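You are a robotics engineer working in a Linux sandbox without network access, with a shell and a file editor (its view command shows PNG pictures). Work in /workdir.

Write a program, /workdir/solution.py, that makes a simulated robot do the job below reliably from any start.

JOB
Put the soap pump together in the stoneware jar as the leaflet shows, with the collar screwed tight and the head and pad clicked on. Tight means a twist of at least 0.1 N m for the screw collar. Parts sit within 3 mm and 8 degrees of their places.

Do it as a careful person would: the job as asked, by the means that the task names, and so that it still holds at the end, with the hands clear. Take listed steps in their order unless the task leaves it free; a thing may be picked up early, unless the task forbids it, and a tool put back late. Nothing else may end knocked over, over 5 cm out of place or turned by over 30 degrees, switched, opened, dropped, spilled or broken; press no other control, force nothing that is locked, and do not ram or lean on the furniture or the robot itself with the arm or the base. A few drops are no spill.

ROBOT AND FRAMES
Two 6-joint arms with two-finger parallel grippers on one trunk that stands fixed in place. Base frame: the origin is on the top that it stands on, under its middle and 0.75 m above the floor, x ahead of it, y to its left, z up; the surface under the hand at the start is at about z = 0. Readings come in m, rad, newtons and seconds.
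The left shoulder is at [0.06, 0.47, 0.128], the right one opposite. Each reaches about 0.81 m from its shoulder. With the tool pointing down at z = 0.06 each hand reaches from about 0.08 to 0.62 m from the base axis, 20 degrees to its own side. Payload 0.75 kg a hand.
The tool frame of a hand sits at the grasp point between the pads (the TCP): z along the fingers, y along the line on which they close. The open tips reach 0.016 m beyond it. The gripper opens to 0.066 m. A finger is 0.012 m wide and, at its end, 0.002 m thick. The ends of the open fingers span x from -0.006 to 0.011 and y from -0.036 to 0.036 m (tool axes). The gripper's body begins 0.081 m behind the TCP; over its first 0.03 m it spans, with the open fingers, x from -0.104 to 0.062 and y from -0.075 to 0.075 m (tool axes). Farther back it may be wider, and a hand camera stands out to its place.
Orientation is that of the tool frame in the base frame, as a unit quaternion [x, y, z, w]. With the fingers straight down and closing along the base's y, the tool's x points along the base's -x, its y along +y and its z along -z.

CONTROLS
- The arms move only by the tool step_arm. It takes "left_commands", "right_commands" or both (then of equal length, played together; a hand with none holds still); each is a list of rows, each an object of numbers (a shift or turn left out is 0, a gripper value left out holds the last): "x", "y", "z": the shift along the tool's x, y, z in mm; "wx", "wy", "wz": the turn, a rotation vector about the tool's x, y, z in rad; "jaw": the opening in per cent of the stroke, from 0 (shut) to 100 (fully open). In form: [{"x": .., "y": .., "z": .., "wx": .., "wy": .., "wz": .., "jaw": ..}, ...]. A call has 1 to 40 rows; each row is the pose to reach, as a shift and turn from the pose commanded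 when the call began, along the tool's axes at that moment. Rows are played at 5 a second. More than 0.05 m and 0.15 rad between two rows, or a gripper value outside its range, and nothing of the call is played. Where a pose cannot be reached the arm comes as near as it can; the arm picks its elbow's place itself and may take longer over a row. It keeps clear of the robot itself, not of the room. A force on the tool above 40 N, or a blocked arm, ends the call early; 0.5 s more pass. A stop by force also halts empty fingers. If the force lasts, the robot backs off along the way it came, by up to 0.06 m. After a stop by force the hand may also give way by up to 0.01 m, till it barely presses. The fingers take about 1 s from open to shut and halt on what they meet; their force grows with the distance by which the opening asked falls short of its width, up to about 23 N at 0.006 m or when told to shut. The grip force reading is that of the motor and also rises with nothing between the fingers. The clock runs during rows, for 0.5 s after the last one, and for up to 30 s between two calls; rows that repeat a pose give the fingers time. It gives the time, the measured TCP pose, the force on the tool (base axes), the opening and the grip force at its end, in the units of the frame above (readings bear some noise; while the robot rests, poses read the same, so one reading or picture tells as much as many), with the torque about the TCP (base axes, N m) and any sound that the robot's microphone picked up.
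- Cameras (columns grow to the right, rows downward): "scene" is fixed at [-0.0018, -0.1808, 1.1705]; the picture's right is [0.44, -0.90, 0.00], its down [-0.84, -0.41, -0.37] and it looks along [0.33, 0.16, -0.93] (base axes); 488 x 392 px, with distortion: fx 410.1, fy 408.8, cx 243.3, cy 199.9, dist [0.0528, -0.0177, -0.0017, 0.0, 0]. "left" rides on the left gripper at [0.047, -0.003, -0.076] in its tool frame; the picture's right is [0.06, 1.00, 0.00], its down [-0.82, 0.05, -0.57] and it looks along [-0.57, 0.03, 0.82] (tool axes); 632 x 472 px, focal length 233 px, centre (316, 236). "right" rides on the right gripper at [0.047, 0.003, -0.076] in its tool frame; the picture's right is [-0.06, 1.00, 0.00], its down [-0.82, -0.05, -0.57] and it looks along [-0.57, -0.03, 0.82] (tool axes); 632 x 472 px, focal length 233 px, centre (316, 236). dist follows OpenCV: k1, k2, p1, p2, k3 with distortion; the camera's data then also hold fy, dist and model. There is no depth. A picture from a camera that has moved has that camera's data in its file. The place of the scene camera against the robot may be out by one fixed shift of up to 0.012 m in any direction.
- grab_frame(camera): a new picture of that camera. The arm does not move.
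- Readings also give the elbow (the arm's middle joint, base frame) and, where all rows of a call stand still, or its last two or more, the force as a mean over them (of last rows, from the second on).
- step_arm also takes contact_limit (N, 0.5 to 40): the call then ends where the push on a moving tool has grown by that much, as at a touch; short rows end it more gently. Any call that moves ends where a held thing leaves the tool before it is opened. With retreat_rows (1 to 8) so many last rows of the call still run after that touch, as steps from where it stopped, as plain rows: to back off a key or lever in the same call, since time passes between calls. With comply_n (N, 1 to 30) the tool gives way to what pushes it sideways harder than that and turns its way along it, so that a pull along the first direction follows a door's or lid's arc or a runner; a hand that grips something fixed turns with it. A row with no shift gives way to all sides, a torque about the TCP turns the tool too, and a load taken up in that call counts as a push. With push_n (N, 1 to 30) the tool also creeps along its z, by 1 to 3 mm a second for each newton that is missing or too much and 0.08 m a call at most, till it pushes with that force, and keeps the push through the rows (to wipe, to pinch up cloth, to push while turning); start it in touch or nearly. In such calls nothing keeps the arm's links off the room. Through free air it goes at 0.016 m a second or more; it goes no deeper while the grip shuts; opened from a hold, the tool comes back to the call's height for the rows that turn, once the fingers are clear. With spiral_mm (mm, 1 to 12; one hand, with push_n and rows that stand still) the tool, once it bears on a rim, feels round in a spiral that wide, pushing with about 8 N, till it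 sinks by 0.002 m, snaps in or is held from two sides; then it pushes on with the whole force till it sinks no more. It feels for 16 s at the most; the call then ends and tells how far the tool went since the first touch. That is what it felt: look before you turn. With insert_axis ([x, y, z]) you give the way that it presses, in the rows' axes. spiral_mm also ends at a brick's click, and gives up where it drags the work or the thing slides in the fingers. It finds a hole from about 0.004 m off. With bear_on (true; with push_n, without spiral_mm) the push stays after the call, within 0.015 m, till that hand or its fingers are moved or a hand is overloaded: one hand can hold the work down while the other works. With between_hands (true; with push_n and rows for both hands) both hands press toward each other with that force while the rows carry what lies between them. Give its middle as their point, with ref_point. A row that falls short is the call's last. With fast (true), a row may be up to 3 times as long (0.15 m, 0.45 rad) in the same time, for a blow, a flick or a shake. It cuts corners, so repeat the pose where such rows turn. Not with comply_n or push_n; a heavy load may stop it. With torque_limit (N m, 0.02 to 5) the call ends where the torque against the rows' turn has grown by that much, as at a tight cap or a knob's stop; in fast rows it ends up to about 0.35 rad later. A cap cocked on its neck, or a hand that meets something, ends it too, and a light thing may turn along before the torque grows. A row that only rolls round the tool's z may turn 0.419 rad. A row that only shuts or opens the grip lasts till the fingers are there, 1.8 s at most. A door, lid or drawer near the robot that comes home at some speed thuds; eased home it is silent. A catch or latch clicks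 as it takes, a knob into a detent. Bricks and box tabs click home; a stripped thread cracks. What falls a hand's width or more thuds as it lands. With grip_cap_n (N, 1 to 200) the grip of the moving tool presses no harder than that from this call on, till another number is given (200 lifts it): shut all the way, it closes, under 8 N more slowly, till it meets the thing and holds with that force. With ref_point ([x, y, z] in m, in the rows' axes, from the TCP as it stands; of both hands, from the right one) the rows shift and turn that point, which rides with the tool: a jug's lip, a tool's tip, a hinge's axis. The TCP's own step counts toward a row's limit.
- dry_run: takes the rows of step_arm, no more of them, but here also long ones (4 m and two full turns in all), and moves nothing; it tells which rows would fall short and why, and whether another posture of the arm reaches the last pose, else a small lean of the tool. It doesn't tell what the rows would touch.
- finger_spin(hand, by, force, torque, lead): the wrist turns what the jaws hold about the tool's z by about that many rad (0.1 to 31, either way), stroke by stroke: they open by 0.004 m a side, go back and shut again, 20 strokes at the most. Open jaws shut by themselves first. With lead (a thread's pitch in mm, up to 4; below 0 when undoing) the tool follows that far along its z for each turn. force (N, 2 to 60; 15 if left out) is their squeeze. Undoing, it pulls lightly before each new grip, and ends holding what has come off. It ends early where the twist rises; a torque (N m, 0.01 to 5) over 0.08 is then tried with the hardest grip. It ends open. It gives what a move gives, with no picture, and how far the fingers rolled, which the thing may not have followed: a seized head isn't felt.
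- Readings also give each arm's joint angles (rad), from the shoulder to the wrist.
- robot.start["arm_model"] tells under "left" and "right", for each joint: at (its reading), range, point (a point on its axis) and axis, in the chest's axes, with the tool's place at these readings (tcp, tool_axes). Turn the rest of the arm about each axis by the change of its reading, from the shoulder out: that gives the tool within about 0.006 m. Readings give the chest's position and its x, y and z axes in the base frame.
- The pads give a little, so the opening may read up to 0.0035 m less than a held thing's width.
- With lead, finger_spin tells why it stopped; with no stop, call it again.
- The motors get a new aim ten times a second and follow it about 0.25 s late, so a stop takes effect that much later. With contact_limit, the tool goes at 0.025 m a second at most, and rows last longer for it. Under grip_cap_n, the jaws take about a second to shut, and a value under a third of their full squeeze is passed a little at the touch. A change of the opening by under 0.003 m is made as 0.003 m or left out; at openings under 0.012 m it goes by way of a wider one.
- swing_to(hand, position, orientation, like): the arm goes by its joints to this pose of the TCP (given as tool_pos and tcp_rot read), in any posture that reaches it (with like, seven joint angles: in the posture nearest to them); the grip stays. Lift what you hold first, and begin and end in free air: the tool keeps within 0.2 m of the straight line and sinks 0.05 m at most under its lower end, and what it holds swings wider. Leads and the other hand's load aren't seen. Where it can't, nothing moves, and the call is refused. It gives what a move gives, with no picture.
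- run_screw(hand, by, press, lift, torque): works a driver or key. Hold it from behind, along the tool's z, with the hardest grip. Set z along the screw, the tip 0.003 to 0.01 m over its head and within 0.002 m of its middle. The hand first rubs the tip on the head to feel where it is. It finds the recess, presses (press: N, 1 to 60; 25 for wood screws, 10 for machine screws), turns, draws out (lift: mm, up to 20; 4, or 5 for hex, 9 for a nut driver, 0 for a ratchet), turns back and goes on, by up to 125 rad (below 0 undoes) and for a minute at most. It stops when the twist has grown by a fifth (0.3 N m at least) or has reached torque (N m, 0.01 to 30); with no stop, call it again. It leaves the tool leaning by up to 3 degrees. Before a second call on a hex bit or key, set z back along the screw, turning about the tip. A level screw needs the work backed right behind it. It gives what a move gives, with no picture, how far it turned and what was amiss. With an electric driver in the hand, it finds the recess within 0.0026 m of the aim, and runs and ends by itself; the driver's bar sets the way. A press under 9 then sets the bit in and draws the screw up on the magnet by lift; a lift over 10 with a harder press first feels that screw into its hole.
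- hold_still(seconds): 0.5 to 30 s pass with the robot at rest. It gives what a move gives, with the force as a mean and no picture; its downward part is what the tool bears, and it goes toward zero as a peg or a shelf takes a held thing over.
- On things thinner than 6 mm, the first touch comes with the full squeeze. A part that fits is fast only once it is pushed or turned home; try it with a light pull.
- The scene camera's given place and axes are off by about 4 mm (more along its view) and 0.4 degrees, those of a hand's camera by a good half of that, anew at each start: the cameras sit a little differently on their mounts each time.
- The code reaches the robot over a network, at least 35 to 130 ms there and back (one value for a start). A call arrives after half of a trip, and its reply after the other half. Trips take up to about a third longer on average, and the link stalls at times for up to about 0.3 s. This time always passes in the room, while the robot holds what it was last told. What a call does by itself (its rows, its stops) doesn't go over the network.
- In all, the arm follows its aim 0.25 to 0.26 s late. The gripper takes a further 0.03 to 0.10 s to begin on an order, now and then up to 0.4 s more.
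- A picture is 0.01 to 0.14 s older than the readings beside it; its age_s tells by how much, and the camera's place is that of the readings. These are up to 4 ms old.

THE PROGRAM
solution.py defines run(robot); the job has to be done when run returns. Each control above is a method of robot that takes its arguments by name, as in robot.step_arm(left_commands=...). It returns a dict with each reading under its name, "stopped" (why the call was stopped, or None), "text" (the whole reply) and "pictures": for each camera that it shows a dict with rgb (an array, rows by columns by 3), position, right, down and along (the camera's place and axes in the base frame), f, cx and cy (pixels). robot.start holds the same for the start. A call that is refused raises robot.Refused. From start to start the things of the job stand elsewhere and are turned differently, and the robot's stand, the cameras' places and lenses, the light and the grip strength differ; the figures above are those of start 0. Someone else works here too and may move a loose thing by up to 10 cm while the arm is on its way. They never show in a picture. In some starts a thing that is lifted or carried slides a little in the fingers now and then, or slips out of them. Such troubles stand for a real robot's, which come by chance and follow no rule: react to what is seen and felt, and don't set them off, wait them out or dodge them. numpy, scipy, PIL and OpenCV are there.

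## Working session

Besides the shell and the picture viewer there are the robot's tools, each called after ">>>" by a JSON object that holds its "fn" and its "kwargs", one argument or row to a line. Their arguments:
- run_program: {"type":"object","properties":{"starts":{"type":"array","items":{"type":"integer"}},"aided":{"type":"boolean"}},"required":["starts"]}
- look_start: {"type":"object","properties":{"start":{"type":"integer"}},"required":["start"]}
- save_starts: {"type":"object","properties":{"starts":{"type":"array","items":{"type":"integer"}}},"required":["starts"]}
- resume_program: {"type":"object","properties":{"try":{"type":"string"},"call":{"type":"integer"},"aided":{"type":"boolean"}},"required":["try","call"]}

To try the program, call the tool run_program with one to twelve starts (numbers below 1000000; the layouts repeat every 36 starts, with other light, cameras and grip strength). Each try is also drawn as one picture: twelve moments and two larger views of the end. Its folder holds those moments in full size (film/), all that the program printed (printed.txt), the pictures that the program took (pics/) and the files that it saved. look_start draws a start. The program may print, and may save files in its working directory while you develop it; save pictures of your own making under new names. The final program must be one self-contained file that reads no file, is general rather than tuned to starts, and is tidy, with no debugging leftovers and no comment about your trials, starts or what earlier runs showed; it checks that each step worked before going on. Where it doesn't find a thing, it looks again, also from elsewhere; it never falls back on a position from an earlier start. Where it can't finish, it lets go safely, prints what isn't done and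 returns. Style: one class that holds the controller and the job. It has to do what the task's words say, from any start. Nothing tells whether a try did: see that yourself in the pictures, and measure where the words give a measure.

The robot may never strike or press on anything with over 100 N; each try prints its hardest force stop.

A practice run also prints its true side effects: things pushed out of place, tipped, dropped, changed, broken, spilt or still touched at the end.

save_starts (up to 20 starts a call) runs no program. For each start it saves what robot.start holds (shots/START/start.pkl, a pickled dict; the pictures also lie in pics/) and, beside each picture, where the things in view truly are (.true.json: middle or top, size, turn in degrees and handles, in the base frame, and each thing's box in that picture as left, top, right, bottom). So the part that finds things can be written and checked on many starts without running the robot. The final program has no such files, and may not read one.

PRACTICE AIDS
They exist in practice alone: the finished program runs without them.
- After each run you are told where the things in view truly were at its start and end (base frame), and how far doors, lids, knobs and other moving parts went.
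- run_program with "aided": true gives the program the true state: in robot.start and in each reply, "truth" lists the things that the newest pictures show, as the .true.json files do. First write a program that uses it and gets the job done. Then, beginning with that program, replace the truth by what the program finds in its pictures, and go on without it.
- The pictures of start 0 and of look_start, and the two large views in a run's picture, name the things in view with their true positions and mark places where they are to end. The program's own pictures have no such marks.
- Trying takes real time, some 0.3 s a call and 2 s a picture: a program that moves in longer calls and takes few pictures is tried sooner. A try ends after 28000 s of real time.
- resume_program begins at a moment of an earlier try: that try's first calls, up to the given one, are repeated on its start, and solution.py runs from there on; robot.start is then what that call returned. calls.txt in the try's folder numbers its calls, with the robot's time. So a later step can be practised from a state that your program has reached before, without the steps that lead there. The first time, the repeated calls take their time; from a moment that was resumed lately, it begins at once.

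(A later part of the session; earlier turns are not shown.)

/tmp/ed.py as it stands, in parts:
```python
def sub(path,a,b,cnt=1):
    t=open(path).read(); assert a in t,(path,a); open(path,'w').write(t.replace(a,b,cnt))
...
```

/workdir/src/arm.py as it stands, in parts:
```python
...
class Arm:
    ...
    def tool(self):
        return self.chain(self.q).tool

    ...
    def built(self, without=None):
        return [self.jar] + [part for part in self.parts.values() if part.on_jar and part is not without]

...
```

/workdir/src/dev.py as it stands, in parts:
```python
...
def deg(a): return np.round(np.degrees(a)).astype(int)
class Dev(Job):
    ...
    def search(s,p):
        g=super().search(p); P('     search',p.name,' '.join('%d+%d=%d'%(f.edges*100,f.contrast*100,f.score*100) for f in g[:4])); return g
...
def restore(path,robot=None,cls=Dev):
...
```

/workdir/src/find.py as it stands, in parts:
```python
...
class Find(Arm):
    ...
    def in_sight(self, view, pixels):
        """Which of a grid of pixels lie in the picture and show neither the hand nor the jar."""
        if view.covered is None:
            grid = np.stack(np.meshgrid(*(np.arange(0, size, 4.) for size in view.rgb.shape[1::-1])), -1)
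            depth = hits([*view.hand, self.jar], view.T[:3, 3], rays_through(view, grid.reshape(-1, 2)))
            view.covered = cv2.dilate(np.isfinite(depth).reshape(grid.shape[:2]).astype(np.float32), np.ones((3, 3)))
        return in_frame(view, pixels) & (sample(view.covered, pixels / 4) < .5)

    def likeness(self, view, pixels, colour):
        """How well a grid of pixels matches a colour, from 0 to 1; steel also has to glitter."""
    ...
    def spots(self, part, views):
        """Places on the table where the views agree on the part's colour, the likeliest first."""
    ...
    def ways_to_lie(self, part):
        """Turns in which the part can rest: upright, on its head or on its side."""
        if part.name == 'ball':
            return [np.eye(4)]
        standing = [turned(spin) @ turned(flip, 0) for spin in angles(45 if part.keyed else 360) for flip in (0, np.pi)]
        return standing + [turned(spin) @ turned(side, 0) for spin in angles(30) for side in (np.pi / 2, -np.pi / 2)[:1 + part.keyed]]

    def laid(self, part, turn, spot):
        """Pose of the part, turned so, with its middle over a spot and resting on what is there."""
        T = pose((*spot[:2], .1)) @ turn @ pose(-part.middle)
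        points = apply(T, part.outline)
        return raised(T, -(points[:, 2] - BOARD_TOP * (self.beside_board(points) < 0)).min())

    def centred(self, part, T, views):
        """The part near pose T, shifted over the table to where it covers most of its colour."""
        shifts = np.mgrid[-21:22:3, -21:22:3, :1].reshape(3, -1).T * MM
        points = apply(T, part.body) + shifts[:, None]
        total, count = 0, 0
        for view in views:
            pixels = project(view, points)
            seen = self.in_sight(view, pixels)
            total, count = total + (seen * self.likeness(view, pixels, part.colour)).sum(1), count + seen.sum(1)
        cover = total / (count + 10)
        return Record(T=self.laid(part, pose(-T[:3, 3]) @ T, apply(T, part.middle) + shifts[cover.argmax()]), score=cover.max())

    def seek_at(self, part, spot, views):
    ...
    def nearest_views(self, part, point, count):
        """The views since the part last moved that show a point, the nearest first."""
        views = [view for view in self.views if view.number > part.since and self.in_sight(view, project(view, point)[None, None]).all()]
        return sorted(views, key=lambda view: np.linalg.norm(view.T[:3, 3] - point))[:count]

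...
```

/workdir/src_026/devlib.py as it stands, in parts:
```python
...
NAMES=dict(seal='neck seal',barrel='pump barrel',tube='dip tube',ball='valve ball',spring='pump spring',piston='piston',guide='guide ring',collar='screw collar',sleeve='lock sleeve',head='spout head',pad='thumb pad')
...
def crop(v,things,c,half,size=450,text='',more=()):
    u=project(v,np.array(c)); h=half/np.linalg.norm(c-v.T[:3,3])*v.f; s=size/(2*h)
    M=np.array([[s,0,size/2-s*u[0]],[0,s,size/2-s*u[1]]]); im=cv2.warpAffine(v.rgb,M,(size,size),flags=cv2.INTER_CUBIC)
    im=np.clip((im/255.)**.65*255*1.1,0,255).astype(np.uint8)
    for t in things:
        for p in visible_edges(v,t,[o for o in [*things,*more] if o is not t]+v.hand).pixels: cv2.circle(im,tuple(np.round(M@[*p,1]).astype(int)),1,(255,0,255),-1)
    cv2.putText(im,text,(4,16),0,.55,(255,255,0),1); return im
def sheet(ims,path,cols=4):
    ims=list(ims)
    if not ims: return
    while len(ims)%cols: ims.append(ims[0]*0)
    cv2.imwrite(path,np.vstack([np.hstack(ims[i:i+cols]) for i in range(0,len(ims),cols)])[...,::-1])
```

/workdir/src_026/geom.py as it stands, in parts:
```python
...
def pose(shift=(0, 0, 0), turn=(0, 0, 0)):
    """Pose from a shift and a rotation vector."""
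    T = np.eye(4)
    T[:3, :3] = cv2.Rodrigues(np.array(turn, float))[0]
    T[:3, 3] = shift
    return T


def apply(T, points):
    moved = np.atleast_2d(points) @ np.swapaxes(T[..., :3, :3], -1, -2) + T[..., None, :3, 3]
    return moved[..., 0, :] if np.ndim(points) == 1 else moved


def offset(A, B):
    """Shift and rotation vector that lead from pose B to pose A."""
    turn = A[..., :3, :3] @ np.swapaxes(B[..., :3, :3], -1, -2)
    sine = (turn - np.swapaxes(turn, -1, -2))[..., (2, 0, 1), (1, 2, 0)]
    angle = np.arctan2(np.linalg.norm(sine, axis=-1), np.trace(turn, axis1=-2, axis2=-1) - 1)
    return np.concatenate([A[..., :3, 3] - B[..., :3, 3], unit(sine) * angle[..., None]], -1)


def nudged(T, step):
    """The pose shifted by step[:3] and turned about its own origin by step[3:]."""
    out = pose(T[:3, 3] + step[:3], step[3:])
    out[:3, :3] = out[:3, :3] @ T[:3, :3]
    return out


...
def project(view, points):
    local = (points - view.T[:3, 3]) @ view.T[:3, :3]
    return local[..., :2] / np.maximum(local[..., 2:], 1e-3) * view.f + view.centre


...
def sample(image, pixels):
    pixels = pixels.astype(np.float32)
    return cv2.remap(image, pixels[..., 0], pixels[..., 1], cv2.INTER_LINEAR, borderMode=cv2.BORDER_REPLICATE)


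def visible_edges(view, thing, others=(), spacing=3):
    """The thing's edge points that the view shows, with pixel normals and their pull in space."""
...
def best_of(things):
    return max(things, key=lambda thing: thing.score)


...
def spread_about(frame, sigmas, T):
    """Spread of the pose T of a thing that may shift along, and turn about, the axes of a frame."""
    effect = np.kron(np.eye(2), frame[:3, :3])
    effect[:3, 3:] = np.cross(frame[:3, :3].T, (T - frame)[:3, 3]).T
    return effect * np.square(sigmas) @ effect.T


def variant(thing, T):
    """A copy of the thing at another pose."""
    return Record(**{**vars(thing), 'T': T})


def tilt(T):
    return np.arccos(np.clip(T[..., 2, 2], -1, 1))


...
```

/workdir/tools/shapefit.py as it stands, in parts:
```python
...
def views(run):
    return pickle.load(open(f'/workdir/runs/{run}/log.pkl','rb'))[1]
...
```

>>> {"fn": "resume_program", "kwargs": {
  "try": "031_start50",
  "call": 67,
  "aided": true
}}

```text
start 50: the program ran to its end; ended at 205 s after 18 calls; force stops 0; side effects: none; picture: runs/036_start50/film.png
truly, at the start (base frame, m): neck seal middle [0.215, 0.375, 0.013], turned -90.0 degrees; pump barrel middle [0.385, 0.38, 0.039], turned -90.0 degrees; dip tube middle [0.385, 0.32, 0.04], turned -90.0 degrees; valve ball middle [0.165, 0.157, 0.007], turned -124.0 degrees; pump spring middle [0.353, 0.013, 0.014], turned 102.0 degrees; piston middle [0.215, 0.055, 0.038], turned -90.0 degrees; guide ring middle [0.248, 0.308, 0.017], turned -100.0 degrees; lock sleeve middle [0.168, 0.29, 0.011], turned -4.0 degrees; screw collar middle [0.27, 0.127, 0.021], turned -99.0 degrees; spout head middle [0.439, 0.109, 0.012], turned -178.0 degrees;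 thumb pad middle [0.29, 0.375, 0.013], turned -90.0 degrees; blue spray button middle [0.411, 0.486, 0.124], slid to -0.0 (shut 0.0, open 0.005); white spray button middle [0.349, 0.496, 0.109], slid to -0.0 (shut 0.0, open 0.005); spray hood middle [0.349, 0.496, 0.106], turned -25.0 degrees; spray top middle [0.411, 0.486, 0.061], turned 20.0 degrees; spray top middle [0.349, 0.496, 0.053], turned -25.0 degrees
truly, at the end (base frame, m): neck seal middle [0.33, 0.22, 0.125], turned -146.0 degrees; pump barrel middle [0.385, 0.38, 0.039], turned -90.0 degrees; dip tube middle [0.385, 0.32, 0.04], turned -90.0 degrees; valve ball middle [0.165, 0.157, 0.007], turned -124.0 degrees; pump spring middle [0.353, 0.013, 0.014], turned 102.0 degrees; piston middle [0.215, 0.055, 0.038], turned -90.0 degrees; guide ring middle [0.248, 0.308, 0.017], turned -100.0 degrees; lock sleeve middle [0.168, 0.291, 0.011], turned -4.0 degrees; screw collar middle [0.27, 0.127, 0.021], turned -99.0 degrees; spout head middle [0.439, 0.109, 0.012], turned -177.0 degrees; thumb pad middle [0.29, 0.375, 0.013], turned -90.0 degrees; stoneware jar middle [0.331, 0.22, 0.066], turned -90.0 degrees; parts board middle [0.31, 0.22, 0.022], turned -90.0 degrees; blue spray button middle [0.411, 0.486, 0.124], slid to -0.0 (shut 0.0, open 0.005); white spray button middle [0.349, 0.496, 0.109], slid to -0.0 (shut 0.0, open 0.005); spray hood middle [0.349, 0.496, 0.106], turned -25.0 degrees
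truly, parts that move: blue spray button slides from 0 (shut) to 5 (open) mm: -0 at the start, -0 to -0 on the way, -0 at the end; white spray button slides from 0 (shut) to 5 (open) mm: -0 at the start, -0 to -0 on the way, -0 at the end
[  1.3   0.2 127.1] 7N 0.023 TRUE c[ 0. -1.] foot 112 tilt 5 yaw -141.0
[ -0.2   0.6 122.6] 4N 0.023 TRUE c[-1.  0.] foot 107 tilt 14 yaw -143.0
[  2.3   3.4 119.1] 14N 0.0226 TRUE c[-2.  0.] foot 108 tilt 8 yaw -144.0
[  2.3   3.3 118.9] 23N 0.0228 TRUE c[-2. -1.] foot 109 tilt 7 yaw -145.0
23 1.2 TRUE c[-1.  0.] foot 110 tilt 6 yaw -146.0
```

>>> {"fn": "resume_program", "kwargs": {
  "try": "031_start50",
  "call": 67,
  "aided": true
}}

```text
start 50: the program ran to its end; ended at 205 s after 18 calls; force stops 0; side effects: none; picture: runs/037_start50/film.png
truly, at the start (base frame, m): neck seal middle [0.215, 0.375, 0.013], turned -90.0 degrees; pump barrel middle [0.385, 0.38, 0.039], turned -90.0 degrees; dip tube middle [0.385, 0.32, 0.04], turned -90.0 degrees; valve ball middle [0.165, 0.157, 0.007], turned -124.0 degrees; pump spring middle [0.353, 0.013, 0.014], turned 102.0 degrees; piston middle [0.215, 0.055, 0.038], turned -90.0 degrees; guide ring middle [0.248, 0.308, 0.017], turned -100.0 degrees; lock sleeve middle [0.168, 0.29, 0.011], turned -4.0 degrees; screw collar middle [0.27, 0.127, 0.021], turned -99.0 degrees; spout head middle [0.439, 0.109, 0.012], turned -178.0 degrees; thumb pad middle [0.29, 0.375, 0.013], turned -90.0 degrees; blue spray button middle [0.411, 0.486, 0.124], slid to -0.0 (shut 0.0, open 0.005); white spray button middle [0.349, 0.496, 0.109], slid to -0.0 (shut 0.0, open 0.005); spray hood middle [0.349, 0.496, 0.106], turned -25.0 degrees; spray top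 middle [0.411, 0.486, 0.061], turned 20.0 degrees; spray top middle [0.349, 0.496, 0.053], turned -25.0 degrees
truly, at the end (base frame, m): neck seal middle [0.331, 0.22, 0.124], turned -139.0 degrees; pump barrel middle [0.385, 0.38, 0.039], turned -90.0 degrees; dip tube middle [0.385, 0.32, 0.04], turned -90.0 degrees; valve ball middle [0.165, 0.157, 0.007], turned -124.0 degrees; pump spring middle [0.353, 0.013, 0.014], turned 102.0 degrees; piston middle [0.215, 0.055, 0.038], turned -90.0 degrees; guide ring middle [0.248, 0.308, 0.017], turned -100.0 degrees; lock sleeve middle [0.168, 0.291, 0.011], turned -4.0 degrees; screw collar middle [0.27, 0.127, 0.021], turned -99.0 degrees; spout head middle [0.439, 0.109, 0.012], turned -177.0 degrees; thumb pad middle [0.29, 0.375, 0.013], turned -90.0 degrees; stoneware jar middle [0.331, 0.22, 0.066], turned -90.0 degrees; parts board middle [0.31, 0.22, 0.022], turned -90.0 degrees; blue spray button middle [0.411, 0.486, 0.124], slid to -0.0 (shut 0.0, open 0.005); white spray button middle [0.349, 0.496, 0.109], slid to -0.0 (shut 0.0, open 0.005); spray hood middle [0.349, 0.496, 0.106], turned -25.0 degrees
truly, parts that move: blue spray button slides from 0 (shut) to 5 (open) mm: -0 at the start, -0 to -0 on the way, -0 at the end; white spray button slides from 0 (shut) to 5 (open) mm: -0 at the start, -0 to -0 on the way, -0 at the end
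[  1.8   1.4 126.4] 4N 0.0198 TRUE c[ 0. -1.] foot 113 tilt 2 yaw -141.0
[  0.8   1.7 124.8] 9N 0.021 TRUE c[0. 0.] foot 112 tilt 3 yaw -140.0
[ -0.6   2.6 123.2] 16N 0.0198 TRUE c[0. 0.] foot 109 tilt 4 yaw -139.0
[ -0.5   2.3 123. ] 22N 0.0198 TRUE c[0. 0.] foot 109 tilt 4 yaw -139.0
20 1.2 TRUE c[0. 0.] foot 110 tilt 4 yaw -139.0
```

```bash
cd /workdir && python -c "
import cv2,numpy as np
cv2.imwrite('view/a.png',np.vstack([cv2.imread('view/s%d.png'%k) for k in range(4)]))"
```

```text
(no output)
```

View /workdir/view/a.png

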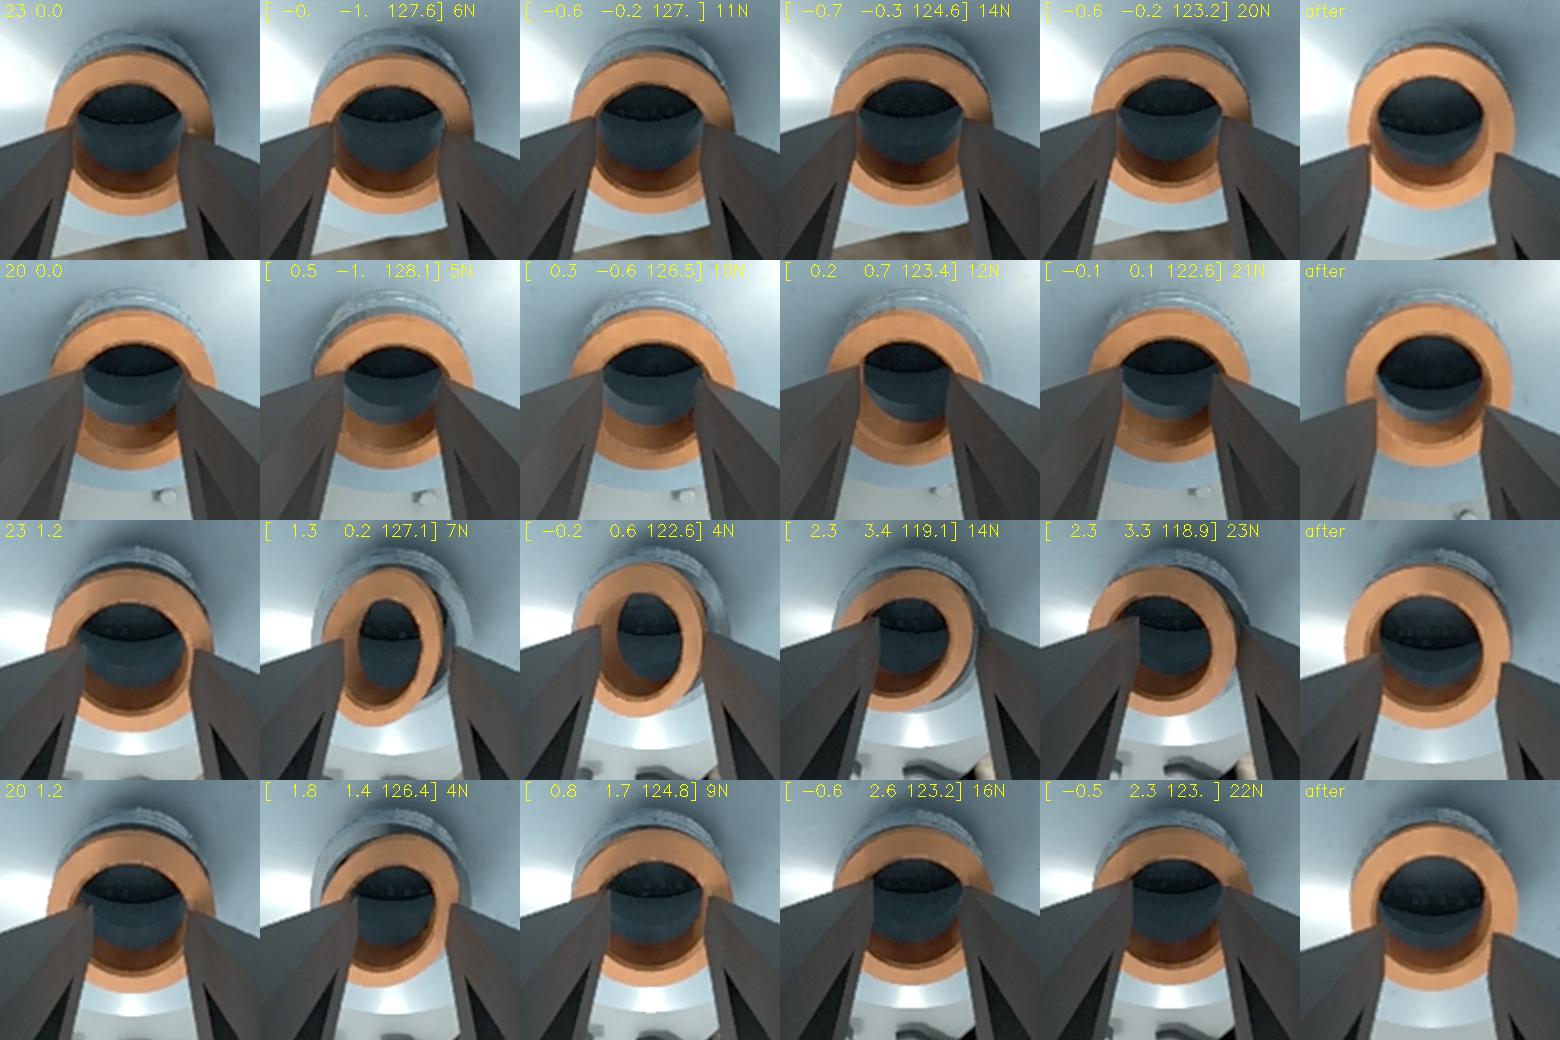

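```bash
cd /workdir && echo 0 > /tmp/cnt && sed -i 's/op,dy=\[.*\]\[k\]/op,dy=[(16,1.2),(13,1.2),(16,-1.2),(13,0)][k]/' solution.py
```

```text
(no output)
```

>>> {"fn": "resume_program", "kwargs": {
  "try": "031_start50",
  "call": 67,
  "aided": true
}}

```text
start 50: the program ran to its end; ended at 205 s after 18 calls; force stops 0; side effects: none; picture: runs/038_start50/film.png
truly, at the start (base frame, m): neck seal middle [0.215, 0.375, 0.013], turned -90.0 degrees; pump barrel middle [0.385, 0.38, 0.039], turned -90.0 degrees; dip tube middle [0.385, 0.32, 0.04], turned -90.0 degrees; valve ball middle [0.165, 0.157, 0.007], turned -124.0 degrees; pump spring middle [0.353, 0.013, 0.014], turned 102.0 degrees; piston middle [0.215, 0.055, 0.038], turned -90.0 degrees; guide ring middle [0.248, 0.308, 0.017], turned -100.0 degrees; lock sleeve middle [0.168, 0.29, 0.011], turned -4.0 degrees; screw collar middle [0.27, 0.127, 0.021], turned -99.0 degrees; spout head middle [0.439, 0.109, 0.012], turned -178.0 degrees; thumb pad middle [0.29, 0.375, 0.013], turned -90.0 degrees; blue spray button middle [0.411, 0.486, 0.124], slid to -0.0 (shut 0.0, open 0.005); white spray button middle [0.349, 0.496, 0.109], slid to -0.0 (shut 0.0, open 0.005); spray hood middle [0.349, 0.496, 0.106], turned -25.0 degrees; spray top middle [0.411, 0.486, 0.061], turned 20.0 degrees; spray top middle [0.349, 0.496, 0.053], turned -25.0 degrees
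truly, at the end (base frame, m): neck seal middle [0.331, 0.22, 0.123], turned -140.0 degrees; pump barrel middle [0.385, 0.38, 0.039], turned -90.0 degrees; dip tube middle [0.385, 0.32, 0.04], turned -90.0 degrees; valve ball middle [0.165, 0.157, 0.007], turned -124.0 degrees; pump spring middle [0.353, 0.013, 0.014], turned 102.0 degrees; piston middle [0.215, 0.055, 0.038], turned -90.0 degrees; guide ring middle [0.248, 0.308, 0.017], turned -100.0 degrees; lock sleeve middle [0.168, 0.291, 0.011], turned -4.0 degrees; screw collar middle [0.27, 0.127, 0.021], turned -99.0 degrees; spout head middle [0.439, 0.109, 0.012], turned -177.0 degrees; thumb pad middle [0.29, 0.375, 0.013], turned -90.0 degrees; stoneware jar middle [0.331, 0.22, 0.066], turned -90.0 degrees; parts board middle [0.31, 0.22, 0.022], turned -90.0 degrees; blue spray button middle [0.411, 0.486, 0.124], slid to -0.0 (shut 0.0, open 0.005); white spray button middle [0.349, 0.496, 0.109], slid to -0.0 (shut 0.0, open 0.005); spray hood middle [0.349, 0.496, 0.106], turned -25.0 degrees
truly, parts that move: blue spray button slides from 0 (shut) to 5 (open) mm: -0 at the start, -0 to -0 on the way, -0 at the end; white spray button slides from 0 (shut) to 5 (open) mm: -0 at the start, -0 to -0 on the way, -0 at the end
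[ -0.2   0.3 124.3] 3N 0.0158 TRUE c[ 0. -1.] foot 113 tilt 2 yaw -141.0
[ -0.7   0.6 122. ] 7N 0.0158 TRUE c[0. 0.] foot 113 tilt 2 yaw -141.0
[ -0.9   0.5 119.8] 15N 0.0154 TRUE c[0. 0.] foot 112 tilt 2 yaw -141.0
[ -1.    0.9 117.4] 16N 0.0152 TRUE c[0. 0.] foot 110 tilt 1 yaw -140.0
16 1.2 TRUE c[0. 0.] foot 110 tilt 1 yaw -140.0
```

>>> {"fn": "resume_program", "kwargs": {
  "try": "031_start50",
  "call": 67,
  "aided": true
}}

```text
start 50: the program ran to its end; ended at 203 s after 18 calls; force stops 0; side effects: none; picture: runs/039_start50/film.png
truly, at the start (base frame, m): neck seal middle [0.215, 0.375, 0.013], turned -90.0 degrees; pump barrel middle [0.385, 0.38, 0.039], turned -90.0 degrees; dip tube middle [0.385, 0.32, 0.04], turned -90.0 degrees; valve ball middle [0.165, 0.157, 0.007], turned -124.0 degrees; pump spring middle [0.353, 0.013, 0.014], turned 102.0 degrees; piston middle [0.215, 0.055, 0.038], turned -90.0 degrees; guide ring middle [0.248, 0.308, 0.017], turned -100.0 degrees; lock sleeve middle [0.168, 0.29, 0.011], turned -4.0 degrees; screw collar middle [0.27, 0.127, 0.021], turned -99.0 degrees; spout head middle [0.439, 0.109, 0.012], turned -178.0 degrees; thumb pad middle [0.29, 0.375, 0.013], turned -90.0 degrees; blue spray button middle [0.411, 0.486, 0.124], slid to -0.0 (shut 0.0, open 0.005); white spray button middle [0.349, 0.496, 0.109], slid to -0.0 (shut 0.0, open 0.005); spray hood middle [0.349, 0.496, 0.106], turned -25.0 degrees; spray top middle [0.411, 0.486, 0.061], turned 20.0 degrees; spray top middle [0.349, 0.496, 0.053], turned -25.0 degrees
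truly, at the end (base frame, m): neck seal middle [0.331, 0.22, 0.124], turned -142.0 degrees; pump barrel middle [0.385, 0.38, 0.039], turned -90.0 degrees; dip tube middle [0.385, 0.32, 0.04], turned -90.0 degrees; valve ball middle [0.165, 0.157, 0.007], turned -124.0 degrees; pump spring middle [0.353, 0.013, 0.014], turned 102.0 degrees; piston middle [0.215, 0.055, 0.038], turned -90.0 degrees; guide ring middle [0.248, 0.308, 0.017], turned -100.0 degrees; lock sleeve middle [0.168, 0.291, 0.011], turned -4.0 degrees; screw collar middle [0.27, 0.127, 0.021], turned -99.0 degrees; spout head middle [0.439, 0.109, 0.012], turned -177.0 degrees; thumb pad middle [0.29, 0.375, 0.013], turned -90.0 degrees; stoneware jar middle [0.331, 0.22, 0.066], turned -90.0 degrees; parts board middle [0.31, 0.22, 0.022], turned -90.0 degrees; blue spray button middle [0.411, 0.486, 0.124], slid to -0.0 (shut 0.0, open 0.005); white spray button middle [0.349, 0.496, 0.109], slid to -0.0 (shut 0.0, open 0.005); spray hood middle [0.349, 0.496, 0.106], turned -25.0 degrees
truly, parts that move: blue spray button slides from 0 (shut) to 5 (open) mm: -0 at the start, -0 to -0 on the way, -0 at the end; white spray button slides from 0 (shut) to 5 (open) mm: -0 at the start, -0 to -0 on the way, -0 at the end
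[ -1.5  -0.4 124.1] 1N 0.013 TRUE c[ 0. -1.] foot 113 tilt 3 yaw -141.0
[ -1.4  -0.5 119.6] 7N 0.0126 TRUE c[0. 0.] foot 113 tilt 2 yaw -141.0
[ -1.4  -0.7 117.3] 14N 0.0124 TRUE c[0. 0.] foot 111 tilt 4 yaw -142.0
[ -1.5  -0.6 115.3] 20N 0.0122 TRUE c[0. 0.] foot 110 tilt 4 yaw -142.0
13 1.2 TRUE c[0. 0.] foot 110 tilt 4 yaw -142.0
```

>>> {"fn": "resume_program", "kwargs": {
  "try": "031_start50",
  "call": 67,
  "aided": true
}}

```text
start 50: the program ran to its end; ended at 205 s after 18 calls; force stops 0; side effects: none; picture: runs/040_start50/film.png
truly, at the start (base frame, m): neck seal middle [0.215, 0.375, 0.013], turned -90.0 degrees; pump barrel middle [0.385, 0.38, 0.039], turned -90.0 degrees; dip tube middle [0.385, 0.32, 0.04], turned -90.0 degrees; valve ball middle [0.165, 0.157, 0.007], turned -124.0 degrees; pump spring middle [0.353, 0.013, 0.014], turned 102.0 degrees; piston middle [0.215, 0.055, 0.038], turned -90.0 degrees; guide ring middle [0.248, 0.308, 0.017], turned -100.0 degrees; lock sleeve middle [0.168, 0.29, 0.011], turned -4.0 degrees; screw collar middle [0.27, 0.127, 0.021], turned -99.0 degrees; spout head middle [0.439, 0.109, 0.012], turned -178.0 degrees; thumb pad middle [0.29, 0.375, 0.013], turned -90.0 degrees; blue spray button middle [0.411, 0.486, 0.124], slid to -0.0 (shut 0.0, open 0.005); white spray button middle [0.349, 0.496, 0.109], slid to -0.0 (shut 0.0, open 0.005); spray hood middle [0.349, 0.496, 0.106], turned -25.0 degrees; spray top middle [0.411, 0.486, 0.061], turned 20.0 degrees; spray top middle [0.349, 0.496, 0.053], turned -25.0 degrees
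truly, at the end (base frame, m): neck seal middle [0.33, 0.219, 0.124], turned -142.0 degrees; pump barrel middle [0.385, 0.38, 0.039], turned -90.0 degrees; dip tube middle [0.385, 0.32, 0.04], turned -90.0 degrees; valve ball middle [0.165, 0.157, 0.007], turned -124.0 degrees; pump spring middle [0.353, 0.013, 0.014], turned 102.0 degrees; piston middle [0.215, 0.055, 0.038], turned -90.0 degrees; guide ring middle [0.248, 0.308, 0.017], turned -100.0 degrees; lock sleeve middle [0.168, 0.291, 0.011], turned -4.0 degrees; screw collar middle [0.27, 0.127, 0.021], turned -99.0 degrees; spout head middle [0.439, 0.109, 0.012], turned -177.0 degrees; thumb pad middle [0.29, 0.375, 0.013], turned -90.0 degrees; stoneware jar middle [0.331, 0.22, 0.066], turned -90.0 degrees; parts board middle [0.31, 0.22, 0.022], turned -90.0 degrees; blue spray button middle [0.411, 0.486, 0.124], slid to -0.0 (shut 0.0, open 0.005); white spray button middle [0.349, 0.496, 0.109], slid to -0.0 (shut 0.0, open 0.005); spray hood middle [0.349, 0.496, 0.106], turned -25.0 degrees
truly, parts that move: blue spray button slides from 0 (shut) to 5 (open) mm: -0 at the start, -0 to -0 on the way, -0 at the end; white spray button slides from 0 (shut) to 5 (open) mm: -0 at the start, -0 to -0 on the way, -0 at the end
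[ -1.5  -1.7 126.6] 8N 0.016 TRUE c[ 0. -1.] foot 113 tilt 4 yaw -141.0
[ -2.2  -0.9 122.8] 6N 0.016 TRUE c[-1. -1.] foot 109 tilt 8 yaw -142.0
[ -1.9  -0.1 119.3] 14N 0.0152 TRUE c[-1. -1.] foot 110 tilt 7 yaw -142.0
[ -1.5  -0.2 118. ] 21N 0.0146 TRUE c[-1. -1.] foot 110 tilt 4 yaw -142.0
16 -1.2 TRUE c[-1. -1.] foot 110 tilt 4 yaw -142.0
```

```bash
cd /workdir && python -c "
import cv2,numpy as np
cv2.imwrite('view/a.png',np.vstack([cv2.imread('view/s%d.png'%k) for k in range(3)]))"
```

```text
(no output)
```

View /workdir/view/a.png

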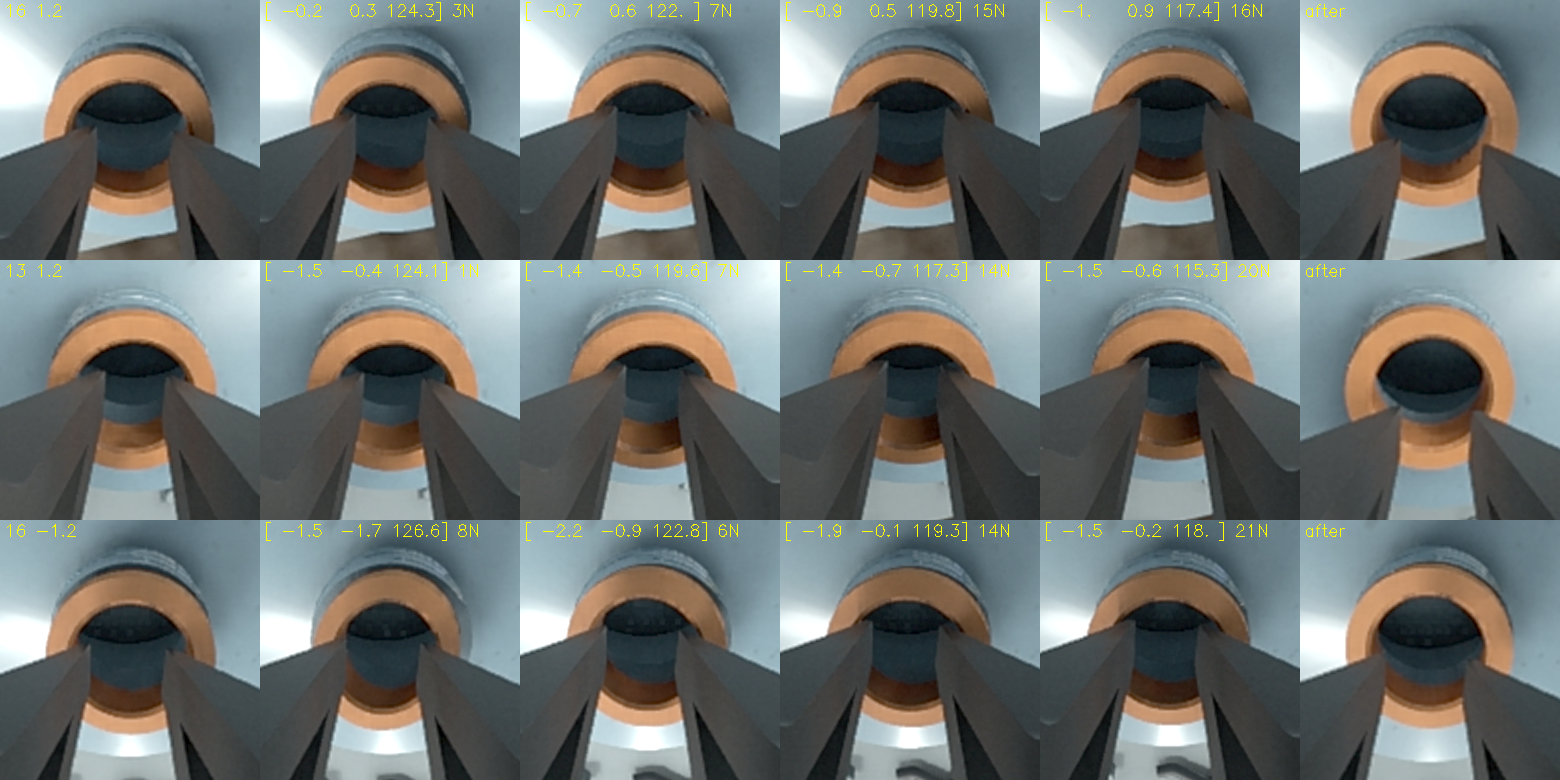

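```bash
cd /workdir && export OMP_NUM_THREADS=1 OPENBLAS_NUM_THREADS=1; cat > /tmp/t3.py <<'E'
import sys; sys.path.insert(0,'/workdir/src')
from dev import *
s=restore('/workdir/runs/031_start51/ck_trouble256.pkl'); p=s.held; v=s.views[-1]; print(v.number,[x.number for x in s.views])
print('grip',p.grip[:3,3]*1e3,deg(offset(p.grip,np.eye(4))[3:]), 'opening',v.opening)
T=v.tool@p.grip; pinch=v.tool@pose(TIP-UP*4*MM); ims=[crop(v,[variant(p,T)],apply(T,p.middle),.028,520,'used')]
R=[]
for sig in ([1*MM,.5*MM,1*MM,.02,.07,.04],[3*MM,3*MM,3*MM,.15,.15,.15]):
  loose=spread_about(pinch,sig,T)
  fs=[fit(variant(p,nudged(T,st)),[v],loose,s.built(),spacing=2) for st in s.random.multivariate_normal(np.zeros(6),loose,30)]
  for f in sorted(fs,key=lambda f:-f.score)[:3]: print('%.2f'%f.score,(f.T-T)[:3,3]*1e3,np.degrees(f.T[:2,2]),np.degrees(T[:2,2]), 'tool',(inv(v.tool)@f.T-p.grip)[:3,3]*1e3)
  f=best_of(fs); ims.append(crop(v,[f],apply(T,p.middle),.028,520,'loose'))
h=s.views[-2]; print('hover',np.degrees(p.T[:2,2]),p.T[:3,3]*1e3)
sheet(ims,'/workdir/view/a.png',3)
E
python /tmp/t3.py; grep -n "guide" runs/031_start51/log.txt | head -6; grep -A1 "in hand" runs/0{25,26,27,31}_*/log.txt -h | grep -v "^--" | paste - - | awk '{print}' | grep "17[012]\.[0-9]\]" | sed 's/  */ /g' | head -40
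```

```text
39 [24, 25, 26, 27, 28, 29, 30, 31, 32, 33, 34, 35, 36, 37, 38, 39]
grip [-4.7  0.  26.9] [-39 146 -10] opening 0.0184
0.53 [ 0.3  0.  -1.4] [-3.  -0.9] [-2.3 -0.8] tool [-0.5  0.   1.4]
0.52 [ 0.3  0.  -1.5] [-2.9 -1. ] [-2.3 -0.8] tool [-0.5  0.   1.4]
0.52 [ 0.3  0.  -1.6] [-2.9 -1. ] [-2.3 -0.8] tool [-0.5  0.   1.5]
0.52 [ 0.3  0.1 -1.6] [-2.9 -1.2] [-2.3 -0.8] tool [-0.6  0.   1.6]
0.52 [ 0.3  0.1 -1.6] [-3.  -1.3] [-2.3 -0.8] tool [-0.5 -0.   1.6]
0.52 [ 0.4  0.1 -1.7] [-3.1 -1.2] [-2.3 -0.8] tool [-0.6  0.   1.7]
hover [ 0. -0.] [162.4 264.8   0. ]
10:     search guide 68+63=98
11:  located guide [-173.    85.5   -6.7] tilt 2 looks +0 2s TRUE c[-172.   86.] foot -7 tilt 0 yaw -73.0
98:>> guide call 210 t=496 real 872
99:  plan guide lean 30 slant 31 
100:  confirm guide True [ 0.1 -0.1 -0.3] tilt 0 0.66+0.76
105:!! TROUBLE call 256 RuntimeError: the guide would not go in < ['put_on', 'lead_in'] TRUE c[0. 2.] foot 179 tilt 4 yaw 85.0
 in hand [0.7 0. 0.4] [0 0 0] 0.54	 mouth [ -1.2 -0.5 171.7] 0.62 call 239
 in hand [ 0.6 -0.1 -0.5] [ 0 -1 0] 0.56	 mouth [ -1.8 -0.4 171.5] 0.52 call 274
 in hand [ 0.4 -0.1 0.2] [ 0 0 -2] 0.52	 mouth [ -1.5 0. 171.7] 0.69 call 389
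 in hand [1.3 0.5 1.1] [ 2 -3 -2] 0.53	 mouth [ -1.5 -0. 170.9] 0.45 call 419
 in hand [-0.7 0.1 1.1] [ 0 -1 0] 0.55	 mouth [ 0.3 -0.2 171.3] 0.64 call 280
 in hand [ 2.6 -0. -0.3] [0 3 0] 0.60	 mouth [ -0.7 -1.2 171.4] 0.66 call 310
 in hand [-0.1 0.3 -1.1] [-2 -2 2] 0.56	 mouth [ -0.1 -0.9 171.4] 0.70 call 459
 in hand [0.2 0.1 0.3] [-1 1 1] 0.54	 mouth [ 0.5 -0.1 171.4] 0.58 call 483
 in hand [-0.2 1.1 -0.4] [0 0 0] 0.52	 mouth [ 1.4 -2.4 171.1] 0.71 call 422
 in hand [-0.4 1.1 1. ] [ 0 -1 0] 0.71	 mouth [ 1.5 -2.5 170.6] 0.52 call 711
 in hand [-1. 1.7 3.7] [ 1 -7 1] 0.66	 mouth [ 1.6 -0.5 171.2] 0.39 call 744
 in hand [0.8 0. 0.1] [ 0 -1 0] 0.64	 mouth [ -0.3 1.2 172.5] 0.76 call 316
 in hand [-2.1 0.1 -1. ] [ 0 -1 -3] 0.67	 mouth [ 0.5 1.1 172.4] 0.58 call 347
 in hand [ 0.2 0.2 -1. ] [-1 3 1] 0.66	 mouth [ 0.3 1.8 172.5] 0.81 call 456
 in hand [-1.1 -0.1 0.1] [ 0 4 -1] 0.75	 mouth [ 2.5 2.3 172.3] 0.76 call 497
 in hand [-0.8 0.1 0.3] [ 0 -2 0] 0.60	 mouth [ -0.8 1.3 171.3] 0.62 call 245
 in hand [ 1.1 0.4 -0.1] [ 0 1 -1] 0.64	 mouth [ -0.9 0.8 171.3] 0.61 call 277
 in hand [-0.4 -0. 0. ] [0 0 0] 0.74	 mouth [ -0.6 0.4 171.5] 0.63 call 195
 in hand [0.6 0.2 0.1] [0 1 0] 0.59	 mouth [ 0.1 -0.1 171.6] 0.70 call 225
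 in hand [-0.1 0. -0.3] [0 0 0] 0.64	 mouth [ 0. 0.2 171.9] 0.75 call 345
 in hand [0.7 0.2 0.5] [-1 1 -1] 0.55	 mouth [ -0.3 -0.3 171.6] 0.61 call 387
 in hand [-0.2 -0.1 -0. ] [ 0 -1 0] 0.60	 mouth [ -0.2 1.2 171.5] 0.63 call 224
 in hand [-1.3 -0. -0.3] [0 0 0] 0.68	 mouth [ -0.8 -1.3 171.6] 0.76 call 276
 in hand [-0.9 -0.1 -0.4] [ 0 -1 0] 0.67	 mouth [ 0.2 -1.9 171.4] 0.56 call 302
 in hand [-0.2 0.3 0.5] [-4 -3 1] 0.76	 mouth [ -0.1 -1.3 171.2] 0.55 call 422
 in hand [0.5 0. 0.8] [0 1 0] 0.49	 mouth [ -1.1 0.1 171.8] 0.66 call 222
 in hand [-0.9 0. 0.2] [ 0 -3 -1] 0.56	 mouth [ -1.1 -0.6 171.7] 0.48 call 260
 in hand [-1.4 -0. -0.1] [ 0 -1 0] 0.64	 mouth [ -0.9 -0.8 171.7] 0.23 call 342
 in hand [-3.5 0. -1.6] [ -2 -16 13] 0.62	 mouth [ 0.2 -0.2 171.7] 0.33 call 392
 in hand [ 0.1 -0. 0. ] [0 0 0] 0.55	 mouth [ 1.1 -0.5 171.6] 0.49 call 445
 in hand [-0.9 0. -0.4] [0 0 0] 0.59	 mouth [ 0.7 0.7 171.6] 0.22 call 502
 in hand [ 0.1 -0.1 -0.3] [0 0 0] 0.59	 mouth [ 1.6 0.9 171.6] 0.19 call 549
```

View /workdir/view/a.png

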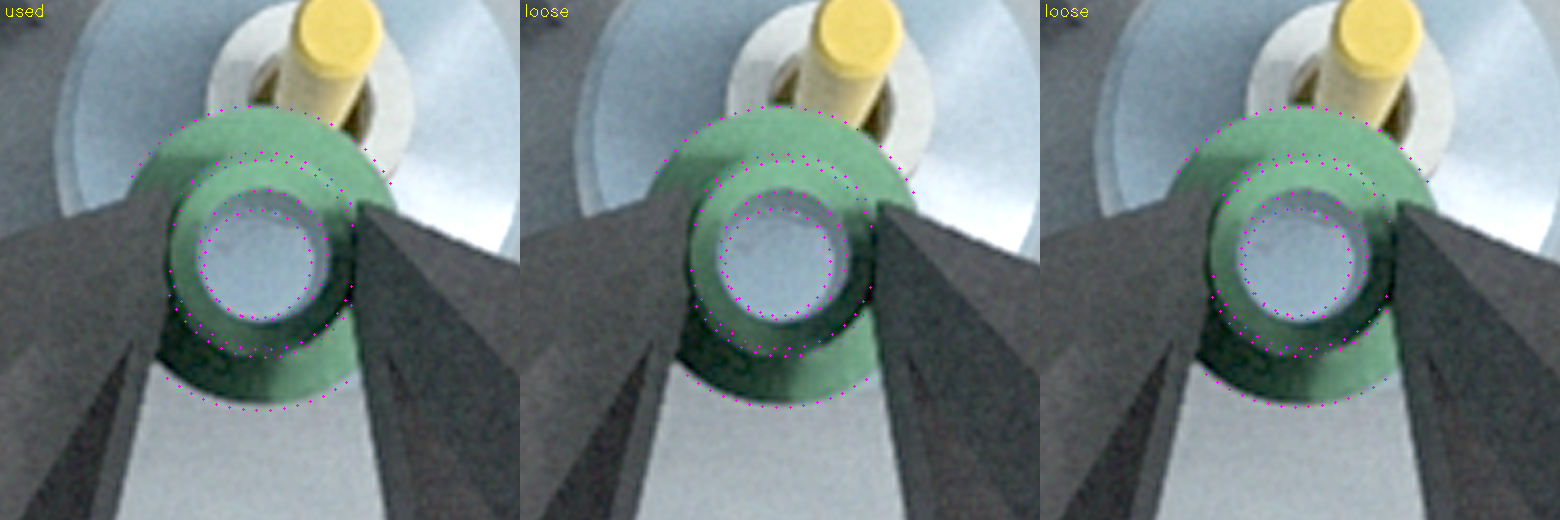

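```bash
cd /workdir && export OMP_NUM_THREADS=1 OPENBLAS_NUM_THREADS=1 && cp -r src src_031 && cat tools/ed.py && ls runs/*/ck_begin.pkl && cat > tools/srch.py <<'E'
"""offline search test on stored checkpoints: python tools/srch.py srcdir"""
import sys,glob; sys.path.insert(0,'/workdir/'+sys.argv[1])
from dev import *
import dev; dev.P=lambda *a:None
files=sorted(glob.glob('/workdir/runs/02[5-9]*/ck_begin.pkl')+glob.glob('/workdir/runs/0[3-9]*/ck_begin.pkl'))+['/workdir/runs/031_start48/ck_trouble274.pkl','/workdir/runs/031_start48/ck_trouble335.pkl']
good=bad=0; t0=time.time()
for f in files:
    s=restore(f); out=[]; tr=s.robot.truth; j=tr['stoneware jar']['centre']
    for n in (['collar'] if 'trouble' in f else ['ball','spring','guide','collar','sleeve','head']):
        p=s.parts[n]; keep=p.T; p.T=None
        if NAMES[n] not in tr: continue
        g=s.search(p); p.T=keep; c=np.array(tr[NAMES[n]]['centre'][:2])-j[:2]
        if not g: out.append(n+' none'); bad+=1; continue
        d=np.linalg.norm((apply(g[0].T,p.middle)-s.jar.T[:3,3])[:2]-c)*1e3; ok=d<(12 if n in('head','sleeve') else 8) and g[0].score>(.58 if n=='ball' else .68)
        good+=ok; bad+=not ok; out.append('%s%s %.0fmm %.2f'%('' if ok else '!!',n,d,g[0].score))
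    print(f.split('/')[3],' | '.join(out),flush=True)
print(good,bad,'%.0fs'%(time.time()-t0))
E
python - <<'E'
import sys; sys.path.insert(0,'tools')
from ed import *
sub(F,'''        """The part near pose T, shifted over the table to where it covers most of its colour."""
        shifts = np.mgrid[-21:22:3, -21:22:3, :1].reshape(3, -1).T * MM
        points = apply(T, part.body) + shifts[:, None]
        total, count = 0, 0
        for view in views:
            pixels = project(view, points)
            seen = self.in_sight(view, pixels)
            total, count = total + (seen * self.likeness(view, pixels, part.colour)).sum(1), count + seen.sum(1)
        cover = total / (count + 10)
        return Record(T=self.laid(part, pose(-T[:3, 3]) @ T, apply(T, part.middle) + shifts[cover.argmax()]), score=cover.max())
''','''        """The part near pose T, shifted over the table to where its colour and its edges show best."""
        shifts = np.mgrid[-24:25:3, -24:25:3, :1].reshape(3, -1).T * MM
        total, count = np.zeros((2, 2, len(shifts)))
        for view in views:
            edges = visible_edges(view, variant(part, T), spacing=4)
            body, rims = (project(view, points + shifts[:, None]) for points in (apply(T, part.body), np.vstack([edges.points, T[:3, 3]])))
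            across = np.vstack([edges.normals, (0, 0)]) * max(1.5 * MM * view.f / np.linalg.norm((view.T - T)[:3, 3]), 1)
            steps = ((sample(view.image, rims + across) - sample(view.image, rims - across)) ** 2).sum(-1)
            for row, (pixels, match) in enumerate([(body, self.likeness(view, body, part.colour)), (rims, steps / (steps + 20 ** 2))]):
                seen = self.in_sight(view, pixels)
                total[row] += (seen * match).sum(1)
                count[row] += seen.sum(1)
        scores = (1, 2) @ (total / (count + 10))
        return Record(T=self.laid(part, pose(-T[:3, 3]) @ T, apply(T, part.middle) + shifts[scores.argmax()]), score=scores.max())
''')
E
(timeout 560 python tools/srch.py src_031 > /tmp/o1.txt 2>&1 &) ; timeout 560 python tools/srch.py src > /tmp/o2.txt 2>&1; sleep 3; cat /tmp/o1.txt /tmp/o2.txt
```

```text
def sub(path,a,b,cnt=1):
    t=open(path).read(); assert a in t,(path,a); open(path,'w').write(t.replace(a,b,cnt))
def cut(path,start,end,new):
    t=open(path).read(); i=t.index(start); j=t.index(end,i) if end else len(t); open(path,'w').write(t[:i]+new+t[j:])
G,Pp,A,F,J,D=['/workdir/src/%s.py'%n for n in('geom','parts','arm','find','job','dev')]
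runs/010_start0/ck_begin.pkl
runs/022_start0/ck_begin.pkl
runs/025_start1/ck_begin.pkl
runs/025_start29/ck_begin.pkl
runs/026_start12/ck_begin.pkl
runs/026_start5/ck_begin.pkl
runs/027_start39/ck_begin.pkl
runs/027_start58/ck_begin.pkl
runs/031_start36/ck_begin.pkl
runs/031_start48/ck_begin.pkl
runs/031_start50/ck_begin.pkl
runs/031_start51/ck_begin.pkl
025_start1 ball 0mm 0.79 | spring 0mm 0.76 | guide 0mm 0.90 | collar 1mm 1.12 | sleeve 1mm 1.05 | head 1mm 0.72
025_start29 ball 0mm 0.76 | spring 1mm 0.82 | guide 1mm 0.90 | !!collar 13mm 0.49 | sleeve 1mm 0.96 | head 1mm 0.84
026_start12 ball 1mm 0.91 | spring 2mm 0.97 | guide 2mm 1.04 | collar 2mm 1.03 | sleeve 1mm 0.99 | !!head 3mm 0.60
026_start5 ball 1mm 0.75 | spring 2mm 0.80 | guide 1mm 0.84 | collar 1mm 0.88 | sleeve 1mm 0.91 | head 1mm 0.75
027_start39 ball 0mm 0.82 | spring 1mm 1.02 | guide 1mm 1.02 | collar 1mm 1.00 | sleeve 1mm 1.03 | head 2mm 0.88
027_start58 ball 2mm 0.59 | spring 0mm 0.77 | guide 1mm 0.82 | !!collar 1mm 0.58 | sleeve 1mm 0.90 | head 2mm 0.74
031_start36 ball 0mm 0.75 | spring 1mm 0.93 | guide 1mm 0.90 | collar 2mm 0.99 | sleeve 1mm 0.97 | head 2mm 0.74
031_start48 ball 1mm 0.87 | spring 2mm 0.85 | guide 2mm 0.97 | !!collar 178mm 0.48 | sleeve 1mm 1.00 | head 3mm 0.76
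031_start50 ball 3mm 0.65 | spring 1mm 0.98 | guide 0mm 0.95 | collar 1mm 1.14 | sleeve 1mm 0.98 | head 2mm 0.76
031_start51 ball 1mm 0.82 | spring 1mm 0.89 | guide 1mm 0.99 | collar 2mm 0.94 | sleeve 0mm 0.99 | head 0mm 0.84
031_start48 !!collar 2mm 0.51
031_start48 !!collar 2mm 0.50
56 6 224s
025_start1 ball 0mm 0.79 | spring 4mm 0.76 | guide 0mm 0.90 | collar 1mm 1.12 | sleeve 1mm 1.05 | head 1mm 0.72
025_start29 ball 0mm 0.76 | spring 1mm 0.82 | guide 0mm 0.94 | collar 1mm 0.87 | sleeve 1mm 0.96 | head 1mm 0.84
026_start12 ball 1mm 0.91 | spring 2mm 0.97 | guide 2mm 1.04 | collar 2mm 1.03 | sleeve 1mm 1.04 | head 2mm 0.82
026_start5 ball 1mm 0.75 | spring 2mm 0.80 | guide 1mm 0.85 | collar 1mm 0.89 | sleeve 1mm 0.91 | head 1mm 0.76
027_start39 ball 0mm 0.82 | spring 1mm 1.02 | guide 1mm 1.02 | collar 1mm 1.00 | sleeve 1mm 1.03 | head 2mm 0.88
027_start58 ball 2mm 0.59 | spring 0mm 0.77 | guide 1mm 0.82 | collar 1mm 0.84 | sleeve 1mm 0.91 | head 2mm 0.74
031_start36 ball 0mm 0.75 | spring 1mm 0.93 | guide 1mm 0.90 | collar 2mm 0.99 | sleeve 1mm 0.96 | head 2mm 0.74
031_start48 ball 1mm 0.87 | spring 2mm 0.85 | guide 2mm 0.97 | collar 1mm 0.93 | sleeve 1mm 1.04 | head 3mm 0.76
031_start50 ball 3mm 0.65 | spring 1mm 0.98 | guide 0mm 0.96 | collar 1mm 1.14 | !!sleeve 1mm 0.65 | head 2mm 0.76
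031_start51 ball 1mm 0.82 | spring 1mm 0.90 | guide 1mm 0.99 | collar 1mm 0.94 | sleeve 0mm 0.99 | head 0mm 0.84
031_start48 collar 2mm 0.83
031_start48 collar 2mm 0.77
61 1 293s
```

```bash
cd /workdir && export OMP_NUM_THREADS=1 OPENBLAS_NUM_THREADS=1 && cat > /tmp/t4.py <<'E'
import sys; sys.path.insert(0,'/workdir/src')
from dev import *
s=restore('/workdir/runs/031_start50/ck_begin.pkl'); p=s.parts['sleeve']; T0=p.T; p.T=None; print(s.robot.truth['lock sleeve'],T0[:3,:3].round(2).tolist())
sp=s.spots(p,s.views[-10:])[0]; views=s.nearest_views(p,sp+UP*.014,4)
gs=sorted([s.centred(p,s.laid(p,t,sp),views) for t in s.ways_to_lie(p)],key=lambda g:-g.score)
for g in gs[:20]:
    m=s.match(p,g.T,views,4*MM,.2); print('%.2f %.2f'%(g.score,m.score),deg(tilt(g.T)),deg(np.arccos(g.T[:3,0]@T0[:3,0])),deg(np.arccos(abs(g.T[:3,2]@T0[:3,2]))))
E
python /tmp/t4.py
```

```text
{'name': 'lock sleeve', 'centre': [0.168, 0.29, 0.011], 'size': [0.022, 0.033, 0.014], 'yaw': -4.0, 'tilt': 33, 'foot_top_z': [-0.003, 0.025]} [[0.01, -0.86, 0.51], [-0.99, 0.05, 0.1], [-0.11, -0.51, -0.85]]
1.60 0.60 0 7 31
1.58 0.57 180 7 31
1.57 0.56 90 149 67
1.57 0.62 90 173 59
1.53 0.55 90 7 59
1.51 0.58 90 149 67
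1.45 0.66 90 7 59
1.44 0.61 90 173 59
1.43 0.60 90 31 67
1.43 0.50 90 150 60
1.41 0.47 180 135 31
1.39 0.51 0 173 31
1.36 0.50 90 30 60
1.36 0.60 90 31 67
1.35 0.69 0 45 31
1.35 0.80 180 173 31
1.35 0.53 0 135 31
1.35 0.48 90 30 60
1.34 0.42 180 91 31
1.34 0.75 180 134 31
```

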